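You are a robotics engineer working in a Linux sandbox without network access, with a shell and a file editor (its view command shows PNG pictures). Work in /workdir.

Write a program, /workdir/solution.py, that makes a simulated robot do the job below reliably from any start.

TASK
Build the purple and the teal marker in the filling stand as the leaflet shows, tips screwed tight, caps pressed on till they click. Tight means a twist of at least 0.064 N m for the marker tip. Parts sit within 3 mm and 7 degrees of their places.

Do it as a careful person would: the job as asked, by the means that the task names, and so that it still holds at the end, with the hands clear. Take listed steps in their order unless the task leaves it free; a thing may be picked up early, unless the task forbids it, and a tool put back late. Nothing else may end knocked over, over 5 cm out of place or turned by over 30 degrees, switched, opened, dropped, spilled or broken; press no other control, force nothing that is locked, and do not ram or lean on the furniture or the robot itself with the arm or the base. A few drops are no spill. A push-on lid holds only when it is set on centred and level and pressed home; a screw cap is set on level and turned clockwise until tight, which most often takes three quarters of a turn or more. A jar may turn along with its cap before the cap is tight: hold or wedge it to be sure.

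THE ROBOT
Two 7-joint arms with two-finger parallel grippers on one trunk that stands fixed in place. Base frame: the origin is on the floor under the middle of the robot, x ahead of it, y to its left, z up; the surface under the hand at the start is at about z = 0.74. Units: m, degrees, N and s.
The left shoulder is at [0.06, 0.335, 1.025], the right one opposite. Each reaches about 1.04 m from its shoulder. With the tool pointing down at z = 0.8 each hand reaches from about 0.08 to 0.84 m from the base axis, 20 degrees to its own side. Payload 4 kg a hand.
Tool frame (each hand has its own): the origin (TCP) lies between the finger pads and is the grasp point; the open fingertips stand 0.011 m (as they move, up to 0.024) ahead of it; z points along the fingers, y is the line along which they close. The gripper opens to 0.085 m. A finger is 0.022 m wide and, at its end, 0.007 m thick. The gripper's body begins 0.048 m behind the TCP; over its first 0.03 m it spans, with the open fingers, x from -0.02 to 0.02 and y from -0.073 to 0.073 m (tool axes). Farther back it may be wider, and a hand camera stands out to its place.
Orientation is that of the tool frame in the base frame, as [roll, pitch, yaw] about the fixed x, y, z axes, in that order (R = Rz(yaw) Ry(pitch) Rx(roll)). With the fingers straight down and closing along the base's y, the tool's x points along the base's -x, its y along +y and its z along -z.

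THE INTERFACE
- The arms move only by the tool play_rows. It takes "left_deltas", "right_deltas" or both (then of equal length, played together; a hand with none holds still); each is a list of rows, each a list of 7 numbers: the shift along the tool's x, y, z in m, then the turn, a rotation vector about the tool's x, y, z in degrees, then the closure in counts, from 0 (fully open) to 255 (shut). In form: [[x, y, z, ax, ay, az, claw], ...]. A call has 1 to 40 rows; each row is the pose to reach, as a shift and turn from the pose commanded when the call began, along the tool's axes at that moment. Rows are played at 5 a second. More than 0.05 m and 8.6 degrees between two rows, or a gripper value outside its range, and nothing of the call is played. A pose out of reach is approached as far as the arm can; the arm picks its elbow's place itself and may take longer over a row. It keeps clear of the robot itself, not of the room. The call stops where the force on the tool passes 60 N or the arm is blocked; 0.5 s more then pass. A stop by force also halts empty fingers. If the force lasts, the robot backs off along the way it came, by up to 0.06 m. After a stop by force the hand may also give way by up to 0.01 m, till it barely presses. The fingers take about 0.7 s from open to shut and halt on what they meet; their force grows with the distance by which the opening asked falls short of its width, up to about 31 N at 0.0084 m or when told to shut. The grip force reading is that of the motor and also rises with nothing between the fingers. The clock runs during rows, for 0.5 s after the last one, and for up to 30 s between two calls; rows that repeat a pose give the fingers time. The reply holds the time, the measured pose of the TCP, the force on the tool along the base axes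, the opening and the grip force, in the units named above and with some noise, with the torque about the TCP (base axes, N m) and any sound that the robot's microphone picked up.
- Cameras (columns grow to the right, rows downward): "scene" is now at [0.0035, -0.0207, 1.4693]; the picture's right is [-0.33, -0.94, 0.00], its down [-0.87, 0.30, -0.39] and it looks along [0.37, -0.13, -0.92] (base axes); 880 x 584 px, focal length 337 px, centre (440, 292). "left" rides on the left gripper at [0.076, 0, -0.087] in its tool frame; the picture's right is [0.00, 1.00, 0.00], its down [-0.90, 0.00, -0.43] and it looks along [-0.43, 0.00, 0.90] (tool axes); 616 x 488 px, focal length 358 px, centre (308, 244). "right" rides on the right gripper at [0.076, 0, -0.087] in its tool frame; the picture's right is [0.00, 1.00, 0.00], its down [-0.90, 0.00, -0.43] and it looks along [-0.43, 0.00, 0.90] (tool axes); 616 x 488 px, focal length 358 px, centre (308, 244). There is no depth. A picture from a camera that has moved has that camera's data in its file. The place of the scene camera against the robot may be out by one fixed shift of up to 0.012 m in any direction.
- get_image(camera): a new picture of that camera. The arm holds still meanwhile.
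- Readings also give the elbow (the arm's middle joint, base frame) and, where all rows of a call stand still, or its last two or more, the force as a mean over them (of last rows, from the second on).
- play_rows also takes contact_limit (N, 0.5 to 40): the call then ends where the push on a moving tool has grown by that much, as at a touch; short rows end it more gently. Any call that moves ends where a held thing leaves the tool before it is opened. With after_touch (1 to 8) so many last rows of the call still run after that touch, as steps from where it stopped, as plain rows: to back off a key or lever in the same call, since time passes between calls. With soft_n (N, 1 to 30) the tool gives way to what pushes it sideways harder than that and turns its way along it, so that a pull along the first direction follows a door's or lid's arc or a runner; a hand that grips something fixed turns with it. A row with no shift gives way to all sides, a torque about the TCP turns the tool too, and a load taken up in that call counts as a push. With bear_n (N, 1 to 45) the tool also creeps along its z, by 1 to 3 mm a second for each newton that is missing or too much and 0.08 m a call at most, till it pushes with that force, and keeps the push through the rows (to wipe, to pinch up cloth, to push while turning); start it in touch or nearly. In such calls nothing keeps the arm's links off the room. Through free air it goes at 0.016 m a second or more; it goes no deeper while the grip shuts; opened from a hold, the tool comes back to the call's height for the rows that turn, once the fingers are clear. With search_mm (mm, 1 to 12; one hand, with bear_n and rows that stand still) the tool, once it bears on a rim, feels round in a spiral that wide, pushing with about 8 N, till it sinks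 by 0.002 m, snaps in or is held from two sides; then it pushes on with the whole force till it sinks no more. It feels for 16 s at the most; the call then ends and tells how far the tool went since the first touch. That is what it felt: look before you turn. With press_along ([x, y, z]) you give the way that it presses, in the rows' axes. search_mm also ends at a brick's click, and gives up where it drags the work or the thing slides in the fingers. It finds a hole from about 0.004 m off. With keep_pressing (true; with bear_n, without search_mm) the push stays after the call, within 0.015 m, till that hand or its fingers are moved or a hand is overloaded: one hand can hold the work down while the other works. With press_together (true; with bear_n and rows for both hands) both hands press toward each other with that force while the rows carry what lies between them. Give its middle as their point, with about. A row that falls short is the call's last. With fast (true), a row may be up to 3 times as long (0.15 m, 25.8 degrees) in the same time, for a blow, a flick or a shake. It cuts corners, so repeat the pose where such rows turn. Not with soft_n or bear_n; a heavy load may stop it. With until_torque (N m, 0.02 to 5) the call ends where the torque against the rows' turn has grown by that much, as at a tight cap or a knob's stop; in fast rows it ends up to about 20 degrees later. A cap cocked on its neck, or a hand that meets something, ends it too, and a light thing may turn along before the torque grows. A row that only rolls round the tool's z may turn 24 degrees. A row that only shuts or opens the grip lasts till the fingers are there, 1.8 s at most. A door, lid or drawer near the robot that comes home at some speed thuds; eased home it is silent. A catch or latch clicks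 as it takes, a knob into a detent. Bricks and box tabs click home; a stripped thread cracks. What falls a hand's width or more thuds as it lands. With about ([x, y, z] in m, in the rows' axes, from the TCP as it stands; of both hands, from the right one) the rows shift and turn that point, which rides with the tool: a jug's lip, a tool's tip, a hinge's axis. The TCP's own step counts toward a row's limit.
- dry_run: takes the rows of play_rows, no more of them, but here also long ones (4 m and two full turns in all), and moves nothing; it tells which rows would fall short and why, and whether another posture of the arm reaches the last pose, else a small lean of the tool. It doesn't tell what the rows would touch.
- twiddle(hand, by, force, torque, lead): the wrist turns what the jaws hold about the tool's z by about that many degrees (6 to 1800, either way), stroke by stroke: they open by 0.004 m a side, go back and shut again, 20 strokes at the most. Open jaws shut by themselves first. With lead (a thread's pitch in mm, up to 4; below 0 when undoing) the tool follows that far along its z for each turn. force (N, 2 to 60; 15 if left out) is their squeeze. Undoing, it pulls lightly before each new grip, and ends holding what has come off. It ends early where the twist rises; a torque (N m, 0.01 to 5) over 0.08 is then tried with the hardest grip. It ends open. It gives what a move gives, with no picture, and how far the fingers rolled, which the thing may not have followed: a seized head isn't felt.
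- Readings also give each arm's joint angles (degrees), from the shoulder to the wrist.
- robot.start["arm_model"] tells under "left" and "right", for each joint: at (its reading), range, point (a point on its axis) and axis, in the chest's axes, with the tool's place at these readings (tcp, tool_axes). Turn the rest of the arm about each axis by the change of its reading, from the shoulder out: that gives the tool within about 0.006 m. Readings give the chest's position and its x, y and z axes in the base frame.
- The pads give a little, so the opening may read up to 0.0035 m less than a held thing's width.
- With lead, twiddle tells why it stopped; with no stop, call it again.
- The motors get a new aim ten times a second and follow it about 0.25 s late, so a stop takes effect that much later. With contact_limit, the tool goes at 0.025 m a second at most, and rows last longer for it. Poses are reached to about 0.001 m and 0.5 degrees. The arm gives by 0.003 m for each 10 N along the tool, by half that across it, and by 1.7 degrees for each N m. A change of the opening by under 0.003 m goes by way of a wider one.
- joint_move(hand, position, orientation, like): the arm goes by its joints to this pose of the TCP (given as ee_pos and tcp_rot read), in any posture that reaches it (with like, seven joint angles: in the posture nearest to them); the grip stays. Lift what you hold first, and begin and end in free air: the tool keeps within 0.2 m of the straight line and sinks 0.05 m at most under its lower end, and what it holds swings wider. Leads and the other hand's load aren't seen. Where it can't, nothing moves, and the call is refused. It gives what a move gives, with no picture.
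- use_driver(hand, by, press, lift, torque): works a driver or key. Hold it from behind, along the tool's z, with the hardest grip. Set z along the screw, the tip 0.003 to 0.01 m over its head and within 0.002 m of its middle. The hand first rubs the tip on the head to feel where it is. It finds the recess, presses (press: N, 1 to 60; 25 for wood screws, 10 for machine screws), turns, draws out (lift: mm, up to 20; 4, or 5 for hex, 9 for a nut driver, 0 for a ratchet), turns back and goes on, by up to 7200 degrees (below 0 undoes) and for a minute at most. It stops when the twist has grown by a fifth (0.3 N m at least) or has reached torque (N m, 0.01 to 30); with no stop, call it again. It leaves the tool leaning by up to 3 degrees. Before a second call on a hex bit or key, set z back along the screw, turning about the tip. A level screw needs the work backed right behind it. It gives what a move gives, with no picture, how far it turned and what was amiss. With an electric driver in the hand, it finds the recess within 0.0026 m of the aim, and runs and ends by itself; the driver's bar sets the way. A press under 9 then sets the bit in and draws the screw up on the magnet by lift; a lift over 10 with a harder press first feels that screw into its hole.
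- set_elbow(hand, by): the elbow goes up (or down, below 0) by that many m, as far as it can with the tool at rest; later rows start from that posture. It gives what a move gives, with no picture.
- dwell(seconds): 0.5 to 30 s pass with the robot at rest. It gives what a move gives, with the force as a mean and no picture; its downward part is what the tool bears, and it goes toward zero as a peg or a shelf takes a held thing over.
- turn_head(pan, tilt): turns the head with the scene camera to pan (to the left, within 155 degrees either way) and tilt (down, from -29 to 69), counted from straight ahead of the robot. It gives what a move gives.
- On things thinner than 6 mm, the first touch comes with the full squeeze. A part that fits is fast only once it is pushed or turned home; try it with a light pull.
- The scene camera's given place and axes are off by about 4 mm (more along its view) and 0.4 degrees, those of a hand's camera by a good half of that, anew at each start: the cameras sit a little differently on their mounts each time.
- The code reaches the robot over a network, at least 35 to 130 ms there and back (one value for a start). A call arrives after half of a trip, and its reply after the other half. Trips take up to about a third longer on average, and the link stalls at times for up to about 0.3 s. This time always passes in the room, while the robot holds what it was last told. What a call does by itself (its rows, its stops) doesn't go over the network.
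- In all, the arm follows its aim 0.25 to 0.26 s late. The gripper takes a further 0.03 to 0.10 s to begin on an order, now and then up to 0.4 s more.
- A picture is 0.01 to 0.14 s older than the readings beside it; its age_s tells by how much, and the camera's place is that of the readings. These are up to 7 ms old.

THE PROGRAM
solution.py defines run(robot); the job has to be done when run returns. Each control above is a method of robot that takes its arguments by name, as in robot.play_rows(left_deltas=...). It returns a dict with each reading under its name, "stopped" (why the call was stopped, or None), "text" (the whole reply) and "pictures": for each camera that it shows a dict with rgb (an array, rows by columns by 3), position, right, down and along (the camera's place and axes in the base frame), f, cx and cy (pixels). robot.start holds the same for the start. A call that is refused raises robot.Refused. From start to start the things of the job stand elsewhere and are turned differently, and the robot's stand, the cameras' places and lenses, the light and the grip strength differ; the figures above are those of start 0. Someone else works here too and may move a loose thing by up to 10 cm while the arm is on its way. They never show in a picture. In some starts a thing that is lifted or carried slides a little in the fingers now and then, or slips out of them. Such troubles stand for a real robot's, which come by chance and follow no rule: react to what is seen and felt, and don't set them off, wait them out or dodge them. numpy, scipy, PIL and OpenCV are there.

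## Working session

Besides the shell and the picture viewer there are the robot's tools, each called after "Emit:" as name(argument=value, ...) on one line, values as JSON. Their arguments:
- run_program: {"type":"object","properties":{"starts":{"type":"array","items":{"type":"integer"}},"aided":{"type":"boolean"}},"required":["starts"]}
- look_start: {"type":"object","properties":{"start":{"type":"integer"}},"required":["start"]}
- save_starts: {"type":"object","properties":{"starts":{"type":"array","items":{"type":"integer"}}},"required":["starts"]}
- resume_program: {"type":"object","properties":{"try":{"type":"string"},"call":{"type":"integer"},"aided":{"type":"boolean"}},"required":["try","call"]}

Start 0 reads:
time: 0.0
left_ee_pos: [0.5158, 0.1707, 1.0273]
left_tcp_rot: [-179.9, 0.2, -180.0]
left_contact_force: [-0.2, 0.3, -0.8]
left_moment: [0.01, 0.0, -0.02]
left_opening: 0.0852
left_gripper_force: 0.1
left_joint angles: [-0.6, 28.2, -32.3, 77.4, 15.0, 78.5, 148.4]
left_elbow: [0.256, 0.3382, 1.3962]
right_ee_pos: [0.512, -0.1826, 1.0436]
right_tcp_rot: [180.0, 0.0, 180.0]
right_contact_force: [0.7, -0.3, -0.2]
right_moment: [0.02, 0.01, 0.0]
right_opening: 0.0853
right_gripper_force: 0.2
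right_joint angles: [-9.4, 30.1, -46.5, 76.3, 21.5, 82.6, 144.1]
right_elbow: [0.2657, -0.3703, 1.3912]
chest position: [0.0001, 0.0001, 1.0247]
chest axes: [[1.0, 0.0, 0.0], [0.0, 1.0, 0.0], [0.0, 0.0, 1.0]]
head pan, tilt: [-19.2, 67.2]
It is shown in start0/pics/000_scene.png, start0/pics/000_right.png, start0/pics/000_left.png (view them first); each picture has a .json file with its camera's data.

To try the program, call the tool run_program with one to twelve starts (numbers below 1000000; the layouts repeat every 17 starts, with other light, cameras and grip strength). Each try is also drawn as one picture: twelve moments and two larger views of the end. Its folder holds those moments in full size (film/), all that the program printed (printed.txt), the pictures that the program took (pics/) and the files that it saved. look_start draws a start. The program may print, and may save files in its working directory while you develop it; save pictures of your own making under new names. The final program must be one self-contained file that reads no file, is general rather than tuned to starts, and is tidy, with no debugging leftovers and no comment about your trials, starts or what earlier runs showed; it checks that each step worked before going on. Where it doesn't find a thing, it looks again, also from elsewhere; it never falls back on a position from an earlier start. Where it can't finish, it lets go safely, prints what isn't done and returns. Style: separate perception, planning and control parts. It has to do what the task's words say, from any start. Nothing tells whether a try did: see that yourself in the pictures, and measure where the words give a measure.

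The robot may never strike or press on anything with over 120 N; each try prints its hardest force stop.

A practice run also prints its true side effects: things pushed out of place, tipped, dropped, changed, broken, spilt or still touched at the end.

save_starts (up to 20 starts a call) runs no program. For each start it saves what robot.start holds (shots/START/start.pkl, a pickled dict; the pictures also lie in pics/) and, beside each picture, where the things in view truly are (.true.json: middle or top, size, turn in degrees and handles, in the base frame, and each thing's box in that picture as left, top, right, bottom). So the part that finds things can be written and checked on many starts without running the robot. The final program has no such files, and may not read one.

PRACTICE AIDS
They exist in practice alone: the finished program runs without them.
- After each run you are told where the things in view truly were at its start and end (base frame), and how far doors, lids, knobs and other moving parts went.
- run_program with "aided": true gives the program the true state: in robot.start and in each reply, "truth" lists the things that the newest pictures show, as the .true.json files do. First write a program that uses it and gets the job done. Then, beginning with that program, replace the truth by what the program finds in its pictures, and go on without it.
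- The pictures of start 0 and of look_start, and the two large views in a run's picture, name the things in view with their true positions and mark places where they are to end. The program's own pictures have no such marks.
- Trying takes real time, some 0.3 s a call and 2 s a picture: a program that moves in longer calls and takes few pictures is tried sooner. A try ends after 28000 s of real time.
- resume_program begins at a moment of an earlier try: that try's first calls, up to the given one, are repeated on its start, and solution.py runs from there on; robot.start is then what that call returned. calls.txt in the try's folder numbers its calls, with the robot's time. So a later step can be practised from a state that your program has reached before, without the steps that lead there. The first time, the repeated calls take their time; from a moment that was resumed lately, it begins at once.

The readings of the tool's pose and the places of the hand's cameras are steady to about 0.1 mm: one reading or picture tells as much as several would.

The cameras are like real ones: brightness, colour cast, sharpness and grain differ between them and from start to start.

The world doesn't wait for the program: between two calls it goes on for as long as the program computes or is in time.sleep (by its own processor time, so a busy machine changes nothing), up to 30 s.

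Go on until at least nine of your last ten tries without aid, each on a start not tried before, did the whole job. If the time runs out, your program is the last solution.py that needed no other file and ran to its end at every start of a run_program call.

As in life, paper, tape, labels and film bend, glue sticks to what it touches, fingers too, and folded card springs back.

```bash
cd /workdir; ls -laR . | head -50; cat start0/pics/*.json; nproc; free -g
```

```text
.:
total 16
drwxr-xr-x  4 agent agent 4096 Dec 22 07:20 .
drwxr-xr-x 22 root  root  4096 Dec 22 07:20 ..
drwxr-xr-x  2 agent agent 4096 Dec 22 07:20 pics
drwxr-xr-x  3 agent agent 4096 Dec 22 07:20 start0

./pics:
total 8
drwxr-xr-x 2 agent agent 4096 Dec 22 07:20 .
drwxr-xr-x 4 agent agent 4096 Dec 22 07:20 ..

./start0:
total 12
drwxr-xr-x 3 agent agent 4096 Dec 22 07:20 .
drwxr-xr-x 4 agent agent 4096 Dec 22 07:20 ..
drwxr-xr-x 2 agent agent 4096 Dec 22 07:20 pics

./start0/pics:
total 1420
drwxr-xr-x 2 agent agent   4096 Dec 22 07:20 .
drwxr-xr-x 3 agent agent   4096 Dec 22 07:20 ..
-rw-r--r-- 1 agent agent    195 Jan  1  1970 000_left.json
-rw-r--r-- 1 agent agent 371902 Jan  1  1970 000_left.png
-rw-r--r-- 1 agent agent    195 Jan  1  1970 000_right.json
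-rw-r--r-- 1 agent agent 341489 Jan  1  1970 000_right.png
-rw-r--r-- 1 agent agent    200 Jan  1  1970 000_scene.json
-rw-r--r-- 1 agent agent 713495 Jan  1  1970 000_scene.png
{"position": [0.4399, 0.1709, 1.1144], "right": [-0.001, 1.0, -0.0004], "down": [0.9022, 0.0011, 0.4313], "along": [0.4313, 0.0001, -0.9022], "f": 357.9, "cx": 308.0, "cy": 244.0, "age_s": 0.034}{"position": [0.4363, -0.1833, 1.1309], "right": [-0.0007, 1.0, 0.0007], "down": [0.9033, 0.0003, 0.4291], "along": [0.4291, 0.001, -0.9033], "f": 357.9, "cx": 308.0, "cy": 244.0, "age_s": 0.025}{"position": [0.0035, -0.0207, 1.4693], "right": [-0.3288, -0.9444, 0.0], "down": [-0.8705, 0.3031, -0.3877], "along": [0.3661, -0.1275, -0.9218], "f": 336.9, "cx": 440.0, "cy": 292.0, "age_s": 0.034}2
               total        used        free      shared  buff/cache   available
Mem:               3           0           3           0           0           3
Swap:              0           0           0
```

View /workdir/start0/pics/000_scene.png

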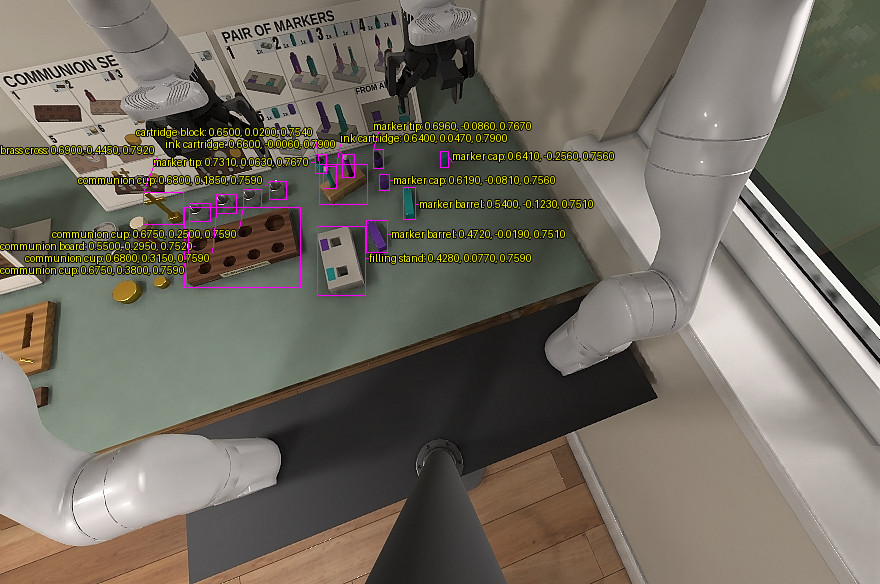

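View /workdir/start0/pics/000_right.png

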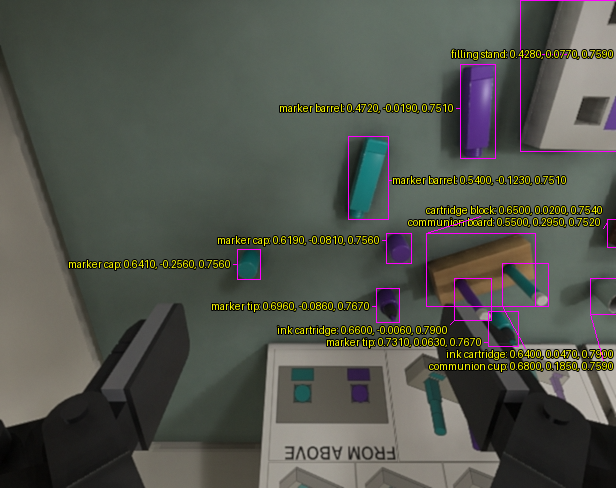

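View /workdir/start0/pics/000_left.png

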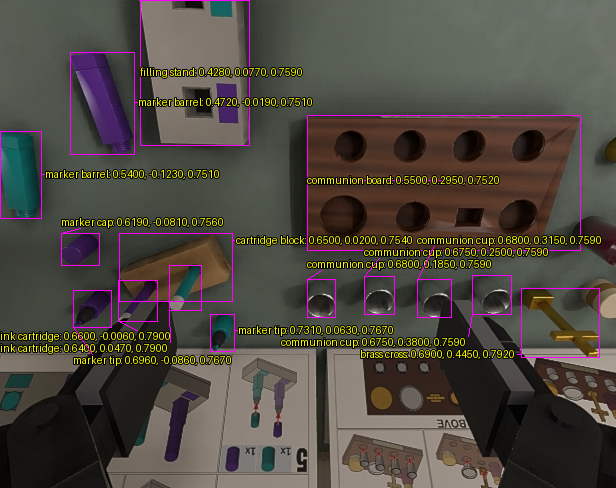

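Emit:
save_starts(starts=[0,1,2,3,4,5,6,7,8,9,10,11,12,13,14,15,16])

```text
shots/0: start.pkl, pics/000_scene.true.json, pics/000_right.true.json, pics/000_left.true.json
shots/1: start.pkl, pics/000_scene.true.json, pics/000_right.true.json, pics/000_left.true.json
shots/2: start.pkl, pics/000_scene.true.json, pics/000_right.true.json, pics/000_left.true.json
shots/3: start.pkl, pics/000_scene.true.json, pics/000_right.true.json, pics/000_left.true.json
shots/4: start.pkl, pics/000_scene.true.json, pics/000_right.true.json, pics/000_left.true.json
shots/5: start.pkl, pics/000_scene.true.json, pics/000_right.true.json, pics/000_left.true.json
shots/6: start.pkl, pics/000_scene.true.json, pics/000_right.true.json, pics/000_left.true.json
shots/7: start.pkl, pics/000_scene.true.json, pics/000_right.true.json, pics/000_left.true.json
shots/8: start.pkl, pics/000_scene.true.json, pics/000_right.true.json, pics/000_left.true.json
shots/9: start.pkl, pics/000_scene.true.json, pics/000_right.true.json, pics/000_left.true.json
shots/10: start.pkl, pics/000_scene.true.json, pics/000_right.true.json, pics/000_left.true.json
shots/11: start.pkl, pics/000_scene.true.json, pics/000_right.true.json, pics/000_left.true.json
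shots/12: start.pkl, pics/000_scene.true.json, pics/000_right.true.json, pics/000_left.true.json
shots/13: start.pkl, pics/000_scene.true.json, pics/000_right.true.json, pics/000_left.true.json
shots/14: start.pkl, pics/000_scene.true.json, pics/000_right.true.json, pics/000_left.true.json
shots/15: start.pkl, pics/000_scene.true.json, pics/000_right.true.json, pics/000_left.true.json
shots/16: start.pkl, pics/000_scene.true.json, pics/000_right.true.json, pics/000_left.true.json
```

```bash
cd /workdir; ls -R shots/0; cat shots/0/pics/000_scene.true.json; echo; python3 -c "
import pickle
d=pickle.load(open('shots/0/start.pkl','rb'))
for k,v in d.items():
    if k=='pictures':
        for c,p in v.items(): print(c,{a:(b if a!='rgb' else b.shape) for a,b in p.items()})
    else: print(k,':',v)
"; python3 -c "import cv2,scipy,numpy,sys;print(cv2.__version__,scipy.__version__,numpy.__version__,sys.version)"; pip list 2>/dev/null
```

```text
shots/0:
pics
start.pkl

shots/0/pics:
000_left.json
000_left.png
000_left.true.json
000_right.json
000_right.png
000_right.true.json
000_scene.json
000_scene.png
000_scene.true.json
{"time_s": 0.0, "things": [{"name": "filling stand", "centre": [0.428, 0.077, 0.759], "size": [0.15, 0.075, 0.038], "yaw": 178.0, "tilt": 0, "foot_top_z": [0.74, 0.778], "box": [317, 226, 365, 295]}, {"name": "marker barrel", "centre": [0.472, -0.019, 0.751], "size": [0.021, 0.021, 0.086], "yaw": -82.0, "tilt": 90, "foot_top_z": [0.74, 0.761], "box": [366, 220, 387, 252]}, {"name": "ink cartridge", "centre": [0.66, -0.006, 0.79], "size": [0.012, 0.012, 0.088], "yaw": -69.0, "tilt": 0, "foot_top_z": [0.746, 0.834], "box": [342, 154, 354, 177]}, {"name": "marker barrel", "centre": [0.54, -0.123, 0.751], "size": [0.021, 0.021, 0.086], "yaw": -102.0, "tilt": 90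, "foot_top_z": [0.74, 0.761], "box": [403, 187, 415, 219]}, {"name": "ink cartridge", "centre": [0.64, 0.047, 0.79], "size": [0.012, 0.012, 0.088], "yaw": -69.0, "tilt": 0, "foot_top_z": [0.746, 0.834], "box": [323, 166, 336, 188]}, {"name": "marker tip", "centre": [0.696, -0.086, 0.767], "size": [0.024, 0.024, 0.055], "yaw": -105.0, "tilt": 0, "foot_top_z": [0.74, 0.795], "box": [373, 149, 383, 168]}, {"name": "marker cap", "centre": [0.619, -0.081, 0.756], "size": [0.023, 0.023, 0.033], "yaw": -79.0, "tilt": 0, "foot_top_z": [0.74, 0.773], "box": [379, 174, 389, 190]}, {"name": "marker tip", "centre": [0.731, 0.063, 0.767], "size": [0.024, 0.024, 0.055], "yaw": 117.0, "tilt": 0, "foot_top_z": [0.74, 0.795], "box": [315, 154, 326, 173]}, {"name": "marker cap", "centre": [0.641, -0.256, 0.756], "size": [0.023, 0.023, 0.033], "yaw": 163.0, "tilt": 0, "foot_top_z": [0.74, 0.773], "box": [440, 151, 448, 167]}, {"name": "communion board", "centre": [0.55, 0.295, 0.752], "size": [0.25, 0.135, 0.024], "yaw": -90.0, "tilt": 0, "foot_top_z": [0.74, 0.764], "box": [184, 207, 300, 287]}, {"name": "communion cup", "centre": [0.68, 0.185, 0.759], "size": [0.032, 0.031, 0.038], "yaw": -90.0, "tilt": 0, "foot_top_z": [0.74, 0.778], "box": [269, 181, 286, 199]}, {"name": "communion cup", "centre": [0.675, 0.25, 0.759], "size": [0.032, 0.031, 0.038], "yaw": -90.0, "tilt": 0, "foot_top_z": [0.74, 0.778], "box": [243, 189, 261, 207]}, {"name": "cartridge block", "centre": [0.65, 0.02, 0.754], "size": [0.11, 0.05, 0.028], "yaw": -69.0, "tilt": 0, "foot_top_z": [0.74, 0.768], "box": [319, 164, 367, 204]}, {"name": "communion cup", "centre": [0.68, 0.315, 0.759], "size": [0.032, 0.031, 0.038], "yaw": -90.0, "tilt": 0, "foot_top_z": [0.74, 0.778], "box": [216, 194, 236, 213]}, {"name": "communion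 cup", "centre": [0.675, 0.38, 0.759], "size": [0.032, 0.031, 0.038], "yaw": -90.0, "tilt": 0, "foot_top_z": [0.74, 0.778], "box": [189, 203, 210, 221]}, {"name": "brass cross", "centre": [0.69, 0.445, 0.792], "size": [0.044, 0.018, 0.105], "yaw": -90.0, "tilt": 0, "foot_top_z": [0.74, 0.845], "box": [143, 192, 183, 224]}]}
stopped : None
text : time: 0.0
left_ee_pos: [0.5158, 0.1707, 1.0273]
left_tcp_rot: [-179.9, 0.2, -180.0]
left_contact_force: [-0.2, 0.3, -0.8]
left_moment: [0.01, 0.0, -0.02]
left_opening: 0.0852
left_gripper_force: 0.1
left_joint angles: [-0.6, 28.2, -32.3, 77.4, 15.0, 78.5, 148.4]
left_elbow: [0.256, 0.3382, 1.3962]
right_ee_pos: [0.512, -0.1826, 1.0436]
right_tcp_rot: [180.0, 0.0, 180.0]
right_contact_force: [0.7, -0.3, -0.2]
right_moment: [0.02, 0.01, 0.0]
right_opening: 0.0853
right_gripper_force: 0.2
right_joint angles: [-9.4, 30.1, -46.5, 76.3, 21.5, 82.6, 144.1]
right_elbow: [0.2657, -0.3703, 1.3912]
chest position: [0.0001, 0.0001, 1.0247]
chest axes: [[1.0, 0.0, 0.0], [0.0, 1.0, 0.0], [0.0, 0.0, 1.0]]
head pan, tilt: [-19.2, 67.2]
time : 0.0
left_ee_pos : [0.5158, 0.1707, 1.0273]
left_tcp_rot : [-179.9, 0.2, -180.0]
left_contact_force : [-0.2, 0.3, -0.8]
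left_moment : [0.01, 0.0, -0.02]
left_opening : 0.0852
left_gripper_force : 0.1
left_joint angles : [-0.6, 28.2, -32.3, 77.4, 15.0, 78.5, 148.4]
left_elbow : [0.256, 0.3382, 1.3962]
right_ee_pos : [0.512, -0.1826, 1.0436]
right_tcp_rot : [180.0, 0.0, 180.0]
right_contact_force : [0.7, -0.3, -0.2]
right_moment : [0.02, 0.01, 0.0]
right_opening : 0.0853
right_gripper_force : 0.2
right_joint angles : [-9.4, 30.1, -46.5, 76.3, 21.5, 82.6, 144.1]
right_elbow : [0.2657, -0.3703, 1.3912]
chest position : [0.0001, 0.0001, 1.0247]
chest axes : [[1.0, 0.0, 0.0], [0.0, 1.0, 0.0], [0.0, 0.0, 1.0]]
head pan, tilt : [-19.2, 67.2]
scene {'position': array([ 0.0035, -0.0207,  1.4693]), 'right': array([-0.3288, -0.9444,  0.    ]), 'down': array([-0.8705,  0.3031, -0.3877]), 'along': array([ 0.3661, -0.1275, -0.9218]), 'f': 336.9, 'cx': 440.0, 'cy': 292.0, 'age_s': 0.034, 'rgb': (584, 880, 3)}
right {'position': array([ 0.4363, -0.1833,  1.1309]), 'right': array([-7.e-04,  1.e+00,  7.e-04]), 'down': array([9.033e-01, 3.000e-04, 4.291e-01]), 'along': array([ 0.4291,  0.001 , -0.9033]), 'f': 357.9, 'cx': 308.0, 'cy': 244.0, 'age_s': 0.025, 'rgb': (488, 616, 3)}
left {'position': array([0.4399, 0.1709, 1.1144]), 'right': array([-1.e-03,  1.e+00, -4.e-04]), 'down': array([0.9022, 0.0011, 0.4313]), 'along': array([ 4.313e-01,  1.000e-04, -9.022e-01]), 'f': 357.9, 'cx': 308.0, 'cy': 244.0, 'age_s': 0.034, 'rgb': (488, 616, 3)}
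arm_model : {'left': {'at': [-0.57, 28.19, -32.33, 77.4, 14.97, 78.47, 148.38], 'range': [[-175.0, 175.0], [-126.0, 126.0], [-175.0, 175.0], [2.0, 145.0], [-175.0, 175.0], [-117.0, 117.0], [-175.0, 175.0]], 'point': [[0.06, 0.33, -0.1284], [0.0599, 0.3354, 0.0], [0.1593, 0.3427, 0.1854], [0.2557, 0.3383, 0.3725], [0.4268, 0.2258, 0.333], [0.5151, 0.1713, 0.3121], [0.5155, 0.1709, 0.1446]], 'axis': [[0.0, 0.0, -1.0], [-0.0099, 1.0, 0.0], [0.4724, 0.0047, 0.8814], [0.463, 0.8496, -0.2526], [0.835, -0.5137, -0.1972], [0.5241, 0.8517, 0.0006], [0.0027, -0.0009, -1.0]], 'slides': [False, False, False, False, False, False, False], 'tcp': [0.5159, 0.1708, 0.0026], 'tool_axes': [[-1.0, -0.0003, -0.0027], [-0.0003, 1.0, -0.0009], [0.0027, -0.0009, -1.0]]}, 'right': {'at': [-9.38, 30.05, -46.52, 76.27, 21.49, 82.55, 144.07], 'range': [[-175.0, 175.0], [-126.0, 126.0], [-175.0, 175.0], [2.0, 145.0], [-175.0, 175.0], [-117.0, 117.0], [-175.0, 175.0]], 'point': [[0.06, -0.33, -0.1284], [0.0591, -0.3353, 0.0], [0.162, -0.3588, 0.1821], [0.2628, -0.371, 0.3665], [0.4269, -0.2447, 0.3419], [0.5118, -0.1829, 0.3282], [0.5118, -0.1827, 0.1607]], 'axis': [[0.0, 0.0, 1.0], [0.163, 0.9866, 0.0], [-0.4941, 0.0816, -0.8656], [-0.5076, 0.7812, 0.3634], [-0.8029, -0.5819, 0.1293], [-0.5868, 0.8097, 0.0001], [-0.0002, -0.0003, 1.0]], 'slides': [False, False, False, False, False, False, False], 'tcp': [0.5118, -0.1827, 0.0187], 'tool_axes': [[-1.0, 0.0, -0.0002], [0.0, 1.0, 0.0003], [0.0002, 0.0003, -1.0]]}}
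4.12.0 1.16.1 2.3.5 3.13.15 (main, Aug  5 2026, 12:25:43) [GCC 15.3.0]
```

```bash
cd /workdir; python3 -c "
import json,pickle
for s in range(17):
    d=pickle.load(open(f'shots/{s}/start.pkl','rb'))
    print('== start',s,d['left_ee_pos'],d['left_tcp_rot'],d['right_ee_pos'],d['right_tcp_rot'],d['head pan, tilt'],d['chest position'],[ (c,p['f']) for c,p in d['pictures'].items()])
    th={}
    for c in ['scene','left','right']:
        for t in json.load(open(f'shots/{s}/pics/000_{c}.true.json'))['things']:
            th[(t['name'],tuple(t['centre']))]=t
    for k,t in sorted(th.items()):
        if 'communion cup' in t['name']: continue
        print('   ',t['name'],t['centre'],t['size'],t['yaw'],t['tilt'],t['foot_top_z'],[x for x in t if x not in ('name','centre','size','yaw','tilt','foot_top_z','box')])
"
```

```text
== start 0 [0.5158, 0.1707, 1.0273] [-179.9, 0.2, -180.0] [0.512, -0.1826, 1.0436] [180.0, 0.0, 180.0] [-19.2, 67.2] [0.0001, 0.0001, 1.0247] [('scene', 336.9), ('right', 357.9), ('left', 357.9)]
    brass cross [0.69, 0.445, 0.792] [0.044, 0.018, 0.105] -90.0 0 [0.74, 0.845] []
    cartridge block [0.65, 0.02, 0.754] [0.11, 0.05, 0.028] -69.0 0 [0.74, 0.768] []
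    communion board [0.55, 0.295, 0.752] [0.25, 0.135, 0.024] -90.0 0 [0.74, 0.764] []
    filling stand [0.428, 0.077, 0.759] [0.15, 0.075, 0.038] 178.0 0 [0.74, 0.778] []
    ink cartridge [0.64, 0.047, 0.79] [0.012, 0.012, 0.088] -69.0 0 [0.746, 0.834] []
    ink cartridge [0.66, -0.006, 0.79] [0.012, 0.012, 0.088] -69.0 0 [0.746, 0.834] []
    marker barrel [0.472, -0.019, 0.751] [0.021, 0.021, 0.086] -82.0 90 [0.74, 0.761] []
    marker barrel [0.54, -0.123, 0.751] [0.021, 0.021, 0.086] -102.0 90 [0.74, 0.761] []
    marker cap [0.619, -0.081, 0.756] [0.023, 0.023, 0.033] -79.0 0 [0.74, 0.773] []
    marker cap [0.641, -0.256, 0.756] [0.023, 0.023, 0.033] 163.0 0 [0.74, 0.773] []
    marker tip [0.696, -0.086, 0.767] [0.024, 0.024, 0.055] -105.0 0 [0.74, 0.795] []
    marker tip [0.731, 0.063, 0.767] [0.024, 0.024, 0.055] 117.0 0 [0.74, 0.795] []
== start 1 [0.4805, 0.2538, 1.0147] [-179.8, 0.0, -180.0] [0.4441, -0.1195, 1.0933] [-180.0, 0.0, -180.0] [-6.6, 55.8] [-0.0001, 0.0001, 1.0249] [('scene', 441.8), ('right', 357.9), ('left', 357.9)]
    communion board [0.55, 0.295, 0.752] [0.25, 0.135, 0.024] -90.0 0 [0.74, 0.764] []
    filling stand [0.456, 0.106, 0.759] [0.15, 0.075, 0.038] 5.0 0 [0.74, 0.778] []
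    flask cap [0.515, 0.485, 0.748] [0.027, 0.027, 0.016] 90.0 0 [0.74, 0.756] []
    ink cartridge [0.652, 0.016, 0.79] [0.012, 0.012, 0.088] -94.0 0 [0.746, 0.834] []
    ink cartridge [0.656, 0.072, 0.79] [0.012, 0.012, 0.088] -94.0 0 [0.746, 0.834] []
    juice flask [0.605, 0.485, 0.779] [0.036, 0.036, 0.078] -90.0 0 [0.74, 0.818] []
    marker barrel [0.52, -0.045, 0.751] [0.021, 0.021, 0.086] -107.0 90 [0.74, 0.761] []
    marker barrel [0.558, -0.172, 0.751] [0.021, 0.021, 0.086] -127.0 90 [0.74, 0.761] []
    marker cap [0.692, -0.092, 0.756] [0.023, 0.023, 0.033] 74.0 0 [0.74, 0.773] []
    marker cap [0.738, -0.05, 0.756] [0.023, 0.023, 0.033] 130.0 0 [0.74, 0.773] []
    marker tip [0.379, -0.078, 0.767] [0.024, 0.024, 0.055] 112.0 0 [0.74, 0.795] []
    marker tip [0.509, 0.013, 0.767] [0.024, 0.024, 0.055] 67.0 0 [0.74, 0.795] []
== start 2 [0.4355, 0.1476, 1.0832] [-180.0, 0.0, -180.0] [0.4839, -0.2474, 1.009] [180.0, 0.0, -180.0] [-10.2, 56.1] [-0.0, 0.0001, 1.0248] [('scene', 391.3), ('right', 357.9), ('left', 357.9)]
    cartridge block [0.68, 0.088, 0.754] [0.11, 0.05, 0.028] -88.0 0 [0.74, 0.768] []
    communion board [0.55, 0.295, 0.752] [0.25, 0.135, 0.024] -90.0 0 [0.74, 0.764] []
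    filling stand [0.504, 0.04, 0.759] [0.15, 0.075, 0.038] -6.0 0 [0.74, 0.778] []
    ink cartridge [0.679, 0.116, 0.79] [0.012, 0.012, 0.088] -88.0 0 [0.746, 0.834] []
    ink cartridge [0.681, 0.06, 0.79] [0.012, 0.012, 0.088] -88.0 0 [0.746, 0.834] []
    marker barrel [0.46, -0.121, 0.751] [0.021, 0.021, 0.086] -82.0 90 [0.74, 0.761] []
    marker barrel [0.526, -0.044, 0.751] [0.021, 0.021, 0.086] -81.0 90 [0.74, 0.761] []
    marker cap [0.639, -0.239, 0.756] [0.023, 0.023, 0.033] -171.0 0 [0.74, 0.773] []
    marker cap [0.647, -0.042, 0.756] [0.023, 0.023, 0.033] -36.0 0 [0.74, 0.773] []
    marker tip [0.571, -0.143, 0.767] [0.024, 0.024, 0.055] -4.0 0 [0.74, 0.795] []
    marker tip [0.656, -0.111, 0.767] [0.024, 0.024, 0.055] -176.0 0 [0.74, 0.795] []
== start 3 [0.5012, 0.2101, 1.0409] [-180.0, 0.0, 180.0] [0.4182, -0.1919, 1.0748] [179.9, 0.1, -180.0] [-3.6, 52.1] [0.0001, -0.0001, 1.0247] [('scene', 368.7), ('right', 357.9), ('left', 357.9)]
    cartridge block [0.676, 0.08, 0.754] [0.11, 0.05, 0.028] -69.0 0 [0.74, 0.768] []
    communion board [0.6, 0.295, 0.752] [0.25, 0.135, 0.024] -90.0 0 [0.74, 0.764] []
    filling stand [0.516, 0.06, 0.759] [0.15, 0.075, 0.038] -58.0 0 [0.74, 0.778] []
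    flask cap [0.565, 0.485, 0.748] [0.027, 0.027, 0.016] 90.0 0 [0.74, 0.756] []
    ink cartridge [0.666, 0.106, 0.79] [0.012, 0.012, 0.088] -69.0 0 [0.746, 0.834] []
    ink cartridge [0.686, 0.054, 0.79] [0.012, 0.012, 0.088] -69.0 0 [0.746, 0.834] []
    marker barrel [0.609, -0.159, 0.751] [0.021, 0.021, 0.086] -123.0 90 [0.74, 0.761] []
    marker barrel [0.635, -0.074, 0.751] [0.021, 0.021, 0.086] -83.0 90 [0.74, 0.761] []
    marker cap [0.659, -0.251, 0.756] [0.023, 0.023, 0.033] 55.0 0 [0.74, 0.773] []
    marker cap [0.765, -0.093, 0.756] [0.023, 0.023, 0.033] 100.0 0 [0.74, 0.773] []
    marker tip [0.449, -0.096, 0.767] [0.024, 0.024, 0.055] -88.0 0 [0.74, 0.795] []
    marker tip [0.56, -0.067, 0.767] [0.024, 0.024, 0.055] 158.0 0 [0.74, 0.795] []
== start 4 [0.413, 0.2022, 1.0972] [180.0, 0.0, 180.0] [0.432, -0.1577, 1.0869] [180.0, 0.0, 180.0] [-4.5, 55.4] [-0.0001, 0.0001, 1.0248] [('scene', 406.4), ('right', 357.9), ('left', 357.9)]
    cartridge block [0.635, -0.024, 0.754] [0.11, 0.05, 0.028] -93.0 0 [0.74, 0.768] []
    communion board [0.55, 0.295, 0.752] [0.25, 0.135, 0.024] -90.0 0 [0.74, 0.764] []
    filling stand [0.51, 0.057, 0.759] [0.15, 0.075, 0.038] -102.0 0 [0.74, 0.778] []
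    ink cartridge [0.634, -0.051, 0.79] [0.012, 0.012, 0.088] -93.0 0 [0.746, 0.834] []
    ink cartridge [0.637, 0.004, 0.79] [0.012, 0.012, 0.088] -93.0 0 [0.746, 0.834] []
    marker barrel [0.467, -0.067, 0.751] [0.021, 0.021, 0.086] -92.0 90 [0.74, 0.761] []
    marker barrel [0.557, -0.121, 0.751] [0.021, 0.021, 0.086] -109.0 90 [0.74, 0.761] []
    marker cap [0.365, -0.103, 0.756] [0.023, 0.023, 0.033] -14.0 0 [0.74, 0.773] []
    marker cap [0.714, -0.061, 0.756] [0.023, 0.023, 0.033] 129.0 0 [0.74, 0.773] []
    marker tip [0.546, -0.181, 0.767] [0.024, 0.024, 0.055] 73.0 0 [0.74, 0.795] []
    marker tip [0.674, -0.218, 0.767] [0.024, 0.024, 0.055] -133.0 0 [0.74, 0.795] []
== start 5 [0.4195, 0.1884, 1.0695] [180.0, 0.0, -180.0] [0.4329, -0.1549, 1.0621] [-180.0, 0.0, 180.0] [-6.2, 53.2] [-0.0, 0.0001, 1.0249] [('scene', 441.9), ('right', 357.9), ('left', 357.9)]
    cartridge block [0.636, 0.002, 0.754] [0.11, 0.05, 0.028] -89.0 0 [0.74, 0.768] []
    communion board [0.55, 0.295, 0.752] [0.25, 0.135, 0.024] -90.0 0 [0.74, 0.764] []
    filling stand [0.53, 0.051, 0.759] [0.15, 0.075, 0.038] 102.0 0 [0.74, 0.778] []
    flask cap [0.515, 0.485, 0.748] [0.027, 0.027, 0.016] 90.0 0 [0.74, 0.756] []
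    ink cartridge [0.636, 0.03, 0.79] [0.012, 0.012, 0.088] -89.0 0 [0.746, 0.834] []
    ink cartridge [0.637, -0.026, 0.79] [0.012, 0.012, 0.088] -89.0 0 [0.746, 0.834] []
    marker barrel [0.532, -0.06, 0.751] [0.021, 0.021, 0.086] -94.0 90 [0.74, 0.761] []
    marker barrel [0.637, -0.147, 0.751] [0.021, 0.021, 0.086] -83.0 90 [0.74, 0.761] []
    marker cap [0.496, -0.176, 0.756] [0.023, 0.023, 0.033] 10.0 0 [0.74, 0.773] []
    marker cap [0.709, -0.007, 0.756] [0.023, 0.023, 0.033] 38.0 0 [0.74, 0.773] []
    marker tip [0.502, -0.123, 0.767] [0.024, 0.024, 0.055] -35.0 0 [0.74, 0.795] []
    marker tip [0.678, 0.135, 0.767] [0.024, 0.024, 0.055] -54.0 0 [0.74, 0.795] []
== start 6 [0.5012, 0.2101, 1.0116] [180.0, 0.0, -179.9] [0.4353, -0.1486, 1.054] [180.0, 0.0, -180.0] [-25.4, 49.8] [-0.0, 0.0001, 1.0247] [('scene', 343.5), ('right', 357.9), ('left', 357.9)]
    cartridge block [0.683, 0.086, 0.754] [0.11, 0.05, 0.028] -79.0 0 [0.74, 0.768] []
    communion board [0.6, 0.295, 0.752] [0.25, 0.135, 0.024] -90.0 0 [0.74, 0.764] []
    filling stand [0.511, 0.05, 0.759] [0.15, 0.075, 0.038] 1.0 0 [0.74, 0.778] []
    flask cap [0.565, 0.485, 0.748] [0.027, 0.027, 0.016] 90.0 0 [0.74, 0.756] []
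    ink cartridge [0.678, 0.114, 0.79] [0.012, 0.012, 0.088] -79.0 0 [0.746, 0.834] []
    ink cartridge [0.688, 0.059, 0.79] [0.012, 0.012, 0.088] -79.0 0 [0.746, 0.834] []
    marker barrel [0.552, -0.028, 0.751] [0.021, 0.021, 0.086] -90.0 90 [0.74, 0.761] []
    marker barrel [0.586, -0.081, 0.751] [0.021, 0.021, 0.086] -95.0 90 [0.74, 0.761] []
    marker cap [0.561, -0.125, 0.756] [0.023, 0.023, 0.033] -9.0 0 [0.74, 0.773] []
    marker cap [0.637, -0.186, 0.756] [0.023, 0.023, 0.033] -40.0 0 [0.74, 0.773] []
    marker tip [0.69, -0.031, 0.767] [0.024, 0.024, 0.055] -174.0 0 [0.74, 0.795] []
    marker tip [0.784, -0.04, 0.767] [0.024, 0.024, 0.055] 2.0 0 [0.74, 0.795] []
== start 7 [0.4751, 0.2642, 1.0843] [-180.0, 0.0, -179.9] [0.4345, -0.1502, 1.0525] [179.9, 0.1, 180.0] [-6.9, 54.8] [-0.0, -0.0002, 1.0247] [('scene', 431.0), ('right', 357.9), ('left', 357.9)]
    communion board [0.55, 0.295, 0.752] [0.25, 0.135, 0.024] -90.0 0 [0.74, 0.764] []
    filling stand [0.567, 0.068, 0.759] [0.15, 0.075, 0.038] -94.0 0 [0.74, 0.778] []
    flask cap [0.515, 0.485, 0.748] [0.027, 0.027, 0.016] 90.0 0 [0.74, 0.756] []
    ink cartridge [0.667, -0.007, 0.79] [0.012, 0.012, 0.088] -97.0 0 [0.746, 0.834] []
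    ink cartridge [0.674, 0.049, 0.79] [0.012, 0.012, 0.088] -97.0 0 [0.746, 0.834] []
    juice flask [0.605, 0.485, 0.779] [0.036, 0.036, 0.078] -90.0 0 [0.74, 0.818] []
    marker barrel [0.442, 0.0, 0.751] [0.021, 0.021, 0.086] -56.0 90 [0.74, 0.761] []
    marker barrel [0.502, -0.156, 0.751] [0.021, 0.021, 0.086] -106.0 90 [0.74, 0.761] []
    marker cap [0.413, -0.131, 0.756] [0.023, 0.023, 0.033] -24.0 0 [0.74, 0.773] []
    marker cap [0.47, 0.102, 0.756] [0.023, 0.023, 0.033] 18.0 0 [0.74, 0.773] []
    marker tip [0.587, -0.069, 0.767] [0.024, 0.024, 0.055] -84.0 0 [0.74, 0.795] []
    marker tip [0.592, -0.196, 0.767] [0.024, 0.024, 0.055] -39.0 0 [0.74, 0.795] []
== start 8 [0.4286, 0.1659, 1.059] [-180.0, 0.0, -180.0] [0.4935, -0.2278, 1.0584] [-180.0, 0.1, -180.0] [-4.0, 54.3] [0.0001, -0.0001, 1.0249] [('scene', 405.1), ('right', 357.9), ('left', 357.9)]
    cartridge block [0.679, 0.04, 0.754] [0.11, 0.05, 0.028] -88.0 0 [0.74, 0.768] []
    communion board [0.55, 0.295, 0.752] [0.25, 0.135, 0.024] -90.0 0 [0.74, 0.764] []
    filling stand [0.469, 0.019, 0.759] [0.15, 0.075, 0.038] -9.0 0 [0.74, 0.778] []
    ink cartridge [0.678, 0.068, 0.79] [0.012, 0.012, 0.088] -88.0 0 [0.746, 0.834] []
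    ink cartridge [0.68, 0.012, 0.79] [0.012, 0.012, 0.088] -88.0 0 [0.746, 0.834] []
    marker barrel [0.439, -0.147, 0.751] [0.021, 0.021, 0.086] -81.0 90 [0.74, 0.761] []
    marker barrel [0.569, -0.089, 0.751] [0.021, 0.021, 0.086] -86.0 90 [0.74, 0.761] []
    marker cap [0.552, -0.225, 0.756] [0.023, 0.023, 0.033] -16.0 0 [0.74, 0.773] []
    marker cap [0.608, 0.032, 0.756] [0.023, 0.023, 0.033] -27.0 0 [0.74, 0.773] []
    marker leaflet [0.856, -0.153, 0.873] [0.42, 0.193, 0.265] -92.0 0 [0.74, 1.005] []
    marker tip [0.587, -0.171, 0.767] [0.024, 0.024, 0.055] 103.0 0 [0.74, 0.795] []
    marker tip [0.614, 0.131, 0.767] [0.024, 0.024, 0.055] -111.0 0 [0.74, 0.795] []
== start 9 [0.4941, 0.2264, 1.0562] [-180.0, 0.0, -179.9] [0.431, -0.1603, 1.0666] [-180.0, 0.0, 180.0] [-5.4, 56.5] [-0.0, 0.0002, 1.0248] [('scene', 435.8), ('right', 357.9), ('left', 357.9)]
    cartridge block [0.579, 0.033, 0.754] [0.11, 0.05, 0.028] -82.0 0 [0.74, 0.768] []
    communion board [0.55, 0.295, 0.752] [0.25, 0.135, 0.024] -90.0 0 [0.74, 0.764] []
    filling stand [0.44, 0.089, 0.759] [0.15, 0.075, 0.038] -17.0 0 [0.74, 0.778] []
    ink cartridge [0.575, 0.06, 0.79] [0.012, 0.012, 0.088] -82.0 0 [0.746, 0.834] []
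    ink cartridge [0.583, 0.005, 0.79] [0.012, 0.012, 0.088] -82.0 0 [0.746, 0.834] []
    juice flask [0.605, 0.485, 0.779] [0.036, 0.036, 0.078] -90.0 0 [0.74, 0.818] []
    marker barrel [0.475, -0.012, 0.751] [0.021, 0.021, 0.086] -101.0 90 [0.74, 0.761] []
    marker barrel [0.508, -0.123, 0.751] [0.021, 0.021, 0.086] -90.0 90 [0.74, 0.761] []
    marker cap [0.617, -0.094, 0.756] [0.023, 0.023, 0.033] 5.0 0 [0.74, 0.773] []
    marker cap [0.699, -0.162, 0.756] [0.023, 0.023, 0.033] 175.0 0 [0.74, 0.773] []
    marker tip [0.573, -0.185, 0.767] [0.024, 0.024, 0.055] 163.0 0 [0.74, 0.795] []
    marker tip [0.645, 0.026, 0.767] [0.024, 0.024, 0.055] 81.0 0 [0.74, 0.795] []
== start 10 [0.5091, 0.1897, 1.0343] [-180.0, 0.0, 180.0] [0.4871, -0.2415, 1.0516] [180.0, 0.1, 180.0] [3.0, 56.8] [0.0001, 0.0001, 1.0246] [('scene', 396.2), ('right', 357.9), ('left', 357.9)]
    brass cross [0.69, 0.445, 0.792] [0.044, 0.018, 0.105] -90.0 0 [0.74, 0.845] []
    cartridge block [0.675, 0.092, 0.754] [0.11, 0.05, 0.028] -119.0 0 [0.74, 0.768] []
    communion board [0.55, 0.295, 0.752] [0.25, 0.135, 0.024] -90.0 0 [0.74, 0.764] []
    filling stand [0.492, 0.05, 0.759] [0.15, 0.075, 0.038] -22.0 0 [0.74, 0.778] []
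    ink cartridge [0.661, 0.067, 0.79] [0.012, 0.012, 0.088] -119.0 0 [0.746, 0.834] []
    ink cartridge [0.688, 0.116, 0.79] [0.012, 0.012, 0.088] -119.0 0 [0.746, 0.834] []
    marker barrel [0.51, -0.049, 0.751] [0.021, 0.021, 0.086] -83.0 90 [0.74, 0.761] []
    marker barrel [0.64, -0.141, 0.751] [0.021, 0.021, 0.086] -66.0 90 [0.74, 0.761] []
    marker cap [0.305, -0.037, 0.756] [0.023, 0.023, 0.033] -105.0 0 [0.74, 0.773] []
    marker cap [0.731, -0.167, 0.756] [0.023, 0.023, 0.033] 119.0 0 [0.74, 0.773] []
    marker tip [0.554, -0.112, 0.767] [0.024, 0.024, 0.055] 46.0 0 [0.74, 0.795] []
    marker tip [0.662, -0.062, 0.767] [0.024, 0.024, 0.055] -129.0 0 [0.74, 0.795] []
== start 11 [0.4247, 0.1759, 1.0666] [-180.0, 0.0, -180.0] [0.442, -0.1265, 1.0971] [180.0, 0.0, 180.0] [-8.4, 53.8] [0.0, -0.0, 1.0249] [('scene', 331.6), ('right', 357.9), ('left', 357.9)]
    cartridge block [0.665, 0.092, 0.754] [0.11, 0.05, 0.028] -74.0 0 [0.74, 0.768] []
    communion board [0.6, 0.295, 0.752] [0.25, 0.135, 0.024] -90.0 0 [0.74, 0.764] []
    filling stand [0.5, 0.058, 0.759] [0.15, 0.075, 0.038] -55.0 0 [0.74, 0.778] []
    ink cartridge [0.657, 0.119, 0.79] [0.012, 0.012, 0.088] -74.0 0 [0.746, 0.834] []
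    ink cartridge [0.672, 0.065, 0.79] [0.012, 0.012, 0.088] -74.0 0 [0.746, 0.834] []
    marker barrel [0.656, -0.015, 0.751] [0.021, 0.021, 0.086] -90.0 90 [0.74, 0.761] []
    marker barrel [0.705, -0.063, 0.751] [0.021, 0.021, 0.086] -95.0 90 [0.74, 0.761] []
    marker cap [0.67, -0.236, 0.756] [0.023, 0.023, 0.033] -98.0 0 [0.74, 0.773] []
    marker cap [0.784, 0.103, 0.756] [0.023, 0.023, 0.033] 48.0 0 [0.74, 0.773] []
    marker tip [0.589, -0.081, 0.767] [0.024, 0.024, 0.055] 102.0 0 [0.74, 0.795] []
    marker tip [0.685, -0.297, 0.767] [0.024, 0.024, 0.055] 135.0 0 [0.74, 0.795] []
== start 12 [0.4115, 0.2051, 1.0965] [180.0, 0.0, -180.0] [0.4343, -0.1515, 1.0752] [179.9, 0.1, -180.0] [-4.0, 53.4] [0.0, -0.0001, 1.0248] [('scene', 337.1), ('right', 357.9), ('left', 357.9)]
    cartridge block [0.64, 0.025, 0.754] [0.11, 0.05, 0.028] -80.0 0 [0.74, 0.768] []
    communion board [0.6, 0.295, 0.752] [0.25, 0.135, 0.024] -90.0 0 [0.74, 0.764] []
    filling stand [0.506, 0.093, 0.759] [0.15, 0.075, 0.038] 4.0 0 [0.74, 0.778] []
    ink cartridge [0.635, 0.052, 0.79] [0.012, 0.012, 0.088] -80.0 0 [0.746, 0.834] []
    ink cartridge [0.645, -0.003, 0.79] [0.012, 0.012, 0.088] -80.0 0 [0.746, 0.834] []
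    marker barrel [0.468, 0.004, 0.751] [0.021, 0.021, 0.086] -62.0 90 [0.74, 0.761] []
    marker barrel [0.696, -0.082, 0.751] [0.021, 0.021, 0.086] -90.0 90 [0.74, 0.761] []
    marker cap [0.672, -0.176, 0.756] [0.023, 0.023, 0.033] 21.0 0 [0.74, 0.773] []
    marker cap [0.706, 0.036, 0.756] [0.023, 0.023, 0.033] 35.0 0 [0.74, 0.773] []
    marker tip [0.62, -0.18, 0.767] [0.024, 0.024, 0.055] 45.0 0 [0.74, 0.795] []
    marker tip [0.732, 0.087, 0.767] [0.024, 0.024, 0.055] -71.0 0 [0.74, 0.795] []
== start 13 [0.5131, 0.1795, 1.0472] [180.0, 0.0, -179.8] [0.4575, -0.2933, 1.0248] [180.0, 0.0, 180.0] [-4.3, 51.1] [-0.0001, -0.0002, 1.0247] [('scene', 414.4), ('right', 357.9), ('left', 357.9)]
    cartridge block [0.652, 0.096, 0.754] [0.11, 0.05, 0.028] -91.0 0 [0.74, 0.768] []
    communion board [0.6, 0.295, 0.752] [0.25, 0.135, 0.024] -90.0 0 [0.74, 0.764] []
    filling stand [0.633, -0.271, 0.759] [0.15, 0.075, 0.038] 139.0 0 [0.74, 0.778] []
    flask cap [0.565, 0.485, 0.748] [0.027, 0.027, 0.016] 90.0 0 [0.74, 0.756] []
    ink cartridge [0.652, 0.068, 0.79] [0.012, 0.012, 0.088] -91.0 0 [0.746, 0.834] []
    ink cartridge [0.652, 0.124, 0.79] [0.012, 0.012, 0.088] -91.0 0 [0.746, 0.834] []
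    marker barrel [0.614, -0.157, 0.751] [0.021, 0.021, 0.086] -97.0 90 [0.74, 0.761] []
    marker barrel [0.676, -0.009, 0.751] [0.021, 0.021, 0.086] -99.0 90 [0.74, 0.761] []
    marker cap [0.546, -0.019, 0.756] [0.023, 0.023, 0.033] 3.0 0 [0.74, 0.773] []
    marker cap [0.587, 0.013, 0.756] [0.023, 0.023, 0.033] 98.0 0 [0.74, 0.773] []
    marker tip [0.546, 0.044, 0.767] [0.024, 0.024, 0.055] 95.0 0 [0.74, 0.795] []
    marker tip [0.64, -0.076, 0.767] [0.024, 0.024, 0.055] -60.0 0 [0.74, 0.795] []
== start 14 [0.5121, 0.1815, 1.0207] [180.0, 0.0, 180.0] [0.4301, -0.1625, 1.091] [180.0, 0.0, -180.0] [-9.8, 56.6] [-0.0, -0.0, 1.0247] [('scene', 387.4), ('right', 357.9), ('left', 357.9)]
    brass cross [0.69, 0.445, 0.792] [0.044, 0.018, 0.105] -90.0 0 [0.74, 0.845] []
    cartridge block [0.683, 0.078, 0.754] [0.11, 0.05, 0.028] -94.0 0 [0.74, 0.768] []
    communion board [0.55, 0.295, 0.752] [0.25, 0.135, 0.024] -90.0 0 [0.74, 0.764] []
    filling stand [0.487, 0.048, 0.759] [0.15, 0.075, 0.038] -24.0 0 [0.74, 0.778] []
    ink cartridge [0.682, 0.05, 0.79] [0.012, 0.012, 0.088] -94.0 0 [0.746, 0.834] []
    ink cartridge [0.685, 0.106, 0.79] [0.012, 0.012, 0.088] -94.0 0 [0.746, 0.834] []
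    marker barrel [0.464, -0.136, 0.751] [0.021, 0.021, 0.086] -83.0 90 [0.74, 0.761] []
    marker barrel [0.496, -0.075, 0.751] [0.021, 0.021, 0.086] -63.0 90 [0.74, 0.761] []
    marker cap [0.608, 0.012, 0.756] [0.023, 0.023, 0.033] 176.0 0 [0.74, 0.773] []
    marker cap [0.631, -0.214, 0.756] [0.023, 0.023, 0.033] 148.0 0 [0.74, 0.773] []
    marker tip [0.616, 0.098, 0.767] [0.024, 0.024, 0.055] 25.0 0 [0.74, 0.795] []
    marker tip [0.693, -0.096, 0.767] [0.024, 0.024, 0.055] -179.0 0 [0.74, 0.795] []
== start 15 [0.5067, 0.1959, 0.9952] [180.0, 0.0, -179.9] [0.406, -0.2161, 1.0973] [180.0, 0.1, -180.0] [1.6, 55.8] [-0.0001, 0.0001, 1.025] [('scene', 340.6), ('right', 357.9), ('left', 357.9)]
    brass cross [0.69, 0.445, 0.792] [0.044, 0.018, 0.105] -90.0 0 [0.74, 0.845] []
    cartridge block [0.605, 0.06, 0.754] [0.11, 0.05, 0.028] -99.0 0 [0.74, 0.768] []
    communion board [0.55, 0.295, 0.752] [0.25, 0.135, 0.024] -90.0 0 [0.74, 0.764] []
    filling stand [0.435, 0.052, 0.759] [0.15, 0.075, 0.038] -91.0 0 [0.74, 0.778] []
    ink cartridge [0.6, 0.032, 0.79] [0.012, 0.012, 0.088] -99.0 0 [0.746, 0.834] []
    ink cartridge [0.609, 0.087, 0.79] [0.012, 0.012, 0.088] -99.0 0 [0.746, 0.834] []
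    marker barrel [0.512, -0.082, 0.751] [0.021, 0.021, 0.086] -95.0 90 [0.74, 0.761] []
    marker barrel [0.632, -0.06, 0.751] [0.021, 0.021, 0.086] -81.0 90 [0.74, 0.761] []
    marker cap [0.55, -0.198, 0.756] [0.023, 0.023, 0.033] -81.0 0 [0.74, 0.773] []
    marker cap [0.63, -0.189, 0.756] [0.023, 0.023, 0.033] 23.0 0 [0.74, 0.773] []
    marker tip [0.508, -0.14, 0.767] [0.024, 0.024, 0.055] -148.0 0 [0.74, 0.795] []
    marker tip [0.642, -0.145, 0.767] [0.024, 0.024, 0.055] -174.0 0 [0.74, 0.795] []
== start 16 [0.4853, 0.2447, 1.0541] [-180.0, 0.0, -180.0] [0.4959, -0.2233, 1.06] [180.0, 0.1, 180.0] [-0.1, 64.7] [-0.0001, -0.0, 1.0247] [('scene', 377.6), ('right', 357.9), ('left', 357.9)]
    communion board [0.55, 0.295, 0.752] [0.25, 0.135, 0.024] -90.0 0 [0.74, 0.764] []
    filling stand [0.527, 0.06, 0.759] [0.15, 0.075, 0.038] -177.0 0 [0.74, 0.778] []
    flask cap [0.515, 0.485, 0.748] [0.027, 0.027, 0.016] 90.0 0 [0.74, 0.756] []
    ink cartridge [0.673, -0.06, 0.79] [0.012, 0.012, 0.088] -97.0 0 [0.746, 0.834] []
    ink cartridge [0.68, -0.005, 0.79] [0.012, 0.012, 0.088] -97.0 0 [0.746, 0.834] []
    juice flask [0.605, 0.485, 0.779] [0.036, 0.036, 0.078] -90.0 0 [0.74, 0.818] []
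    marker barrel [0.401, -0.044, 0.751] [0.021, 0.021, 0.086] -109.0 90 [0.74, 0.761] []
    marker barrel [0.507, -0.071, 0.751] [0.021, 0.021, 0.086] -96.0 90 [0.74, 0.761] []
    marker cap [0.557, 0.133, 0.756] [0.023, 0.023, 0.033] -91.0 0 [0.74, 0.773] []
    marker cap [0.722, -0.146, 0.756] [0.023, 0.023, 0.033] 91.0 0 [0.74, 0.773] []
    marker tip [0.617, -0.052, 0.767] [0.024, 0.024, 0.055] 91.0 0 [0.74, 0.795] []
    marker tip [0.667, -0.163, 0.767] [0.024, 0.024, 0.055] -92.0 0 [0.74, 0.795] []
```

```bash
cd /workdir; mkdir -p work; python3 -c "
from PIL import Image
for g in range(3):
    ims=[Image.open(f'shots/{s}/pics/000_scene.png').crop((100,0,780,400)) for s in range(g*6,min(17,g*6+6))]
    W=Image.new('RGB',(1360,1200))
    for i,im in enumerate(ims): W.paste(im,((i%2)*680,(i//2)*400))
    W.save(f'work/sc{g}.png')
im=Image.open('shots/0/pics/000_scene.png').crop((200,0,440,160)).resize((1440,960),Image.LANCZOS); im.save('work/leaf0.png')
"
```

```text
(no output)
```

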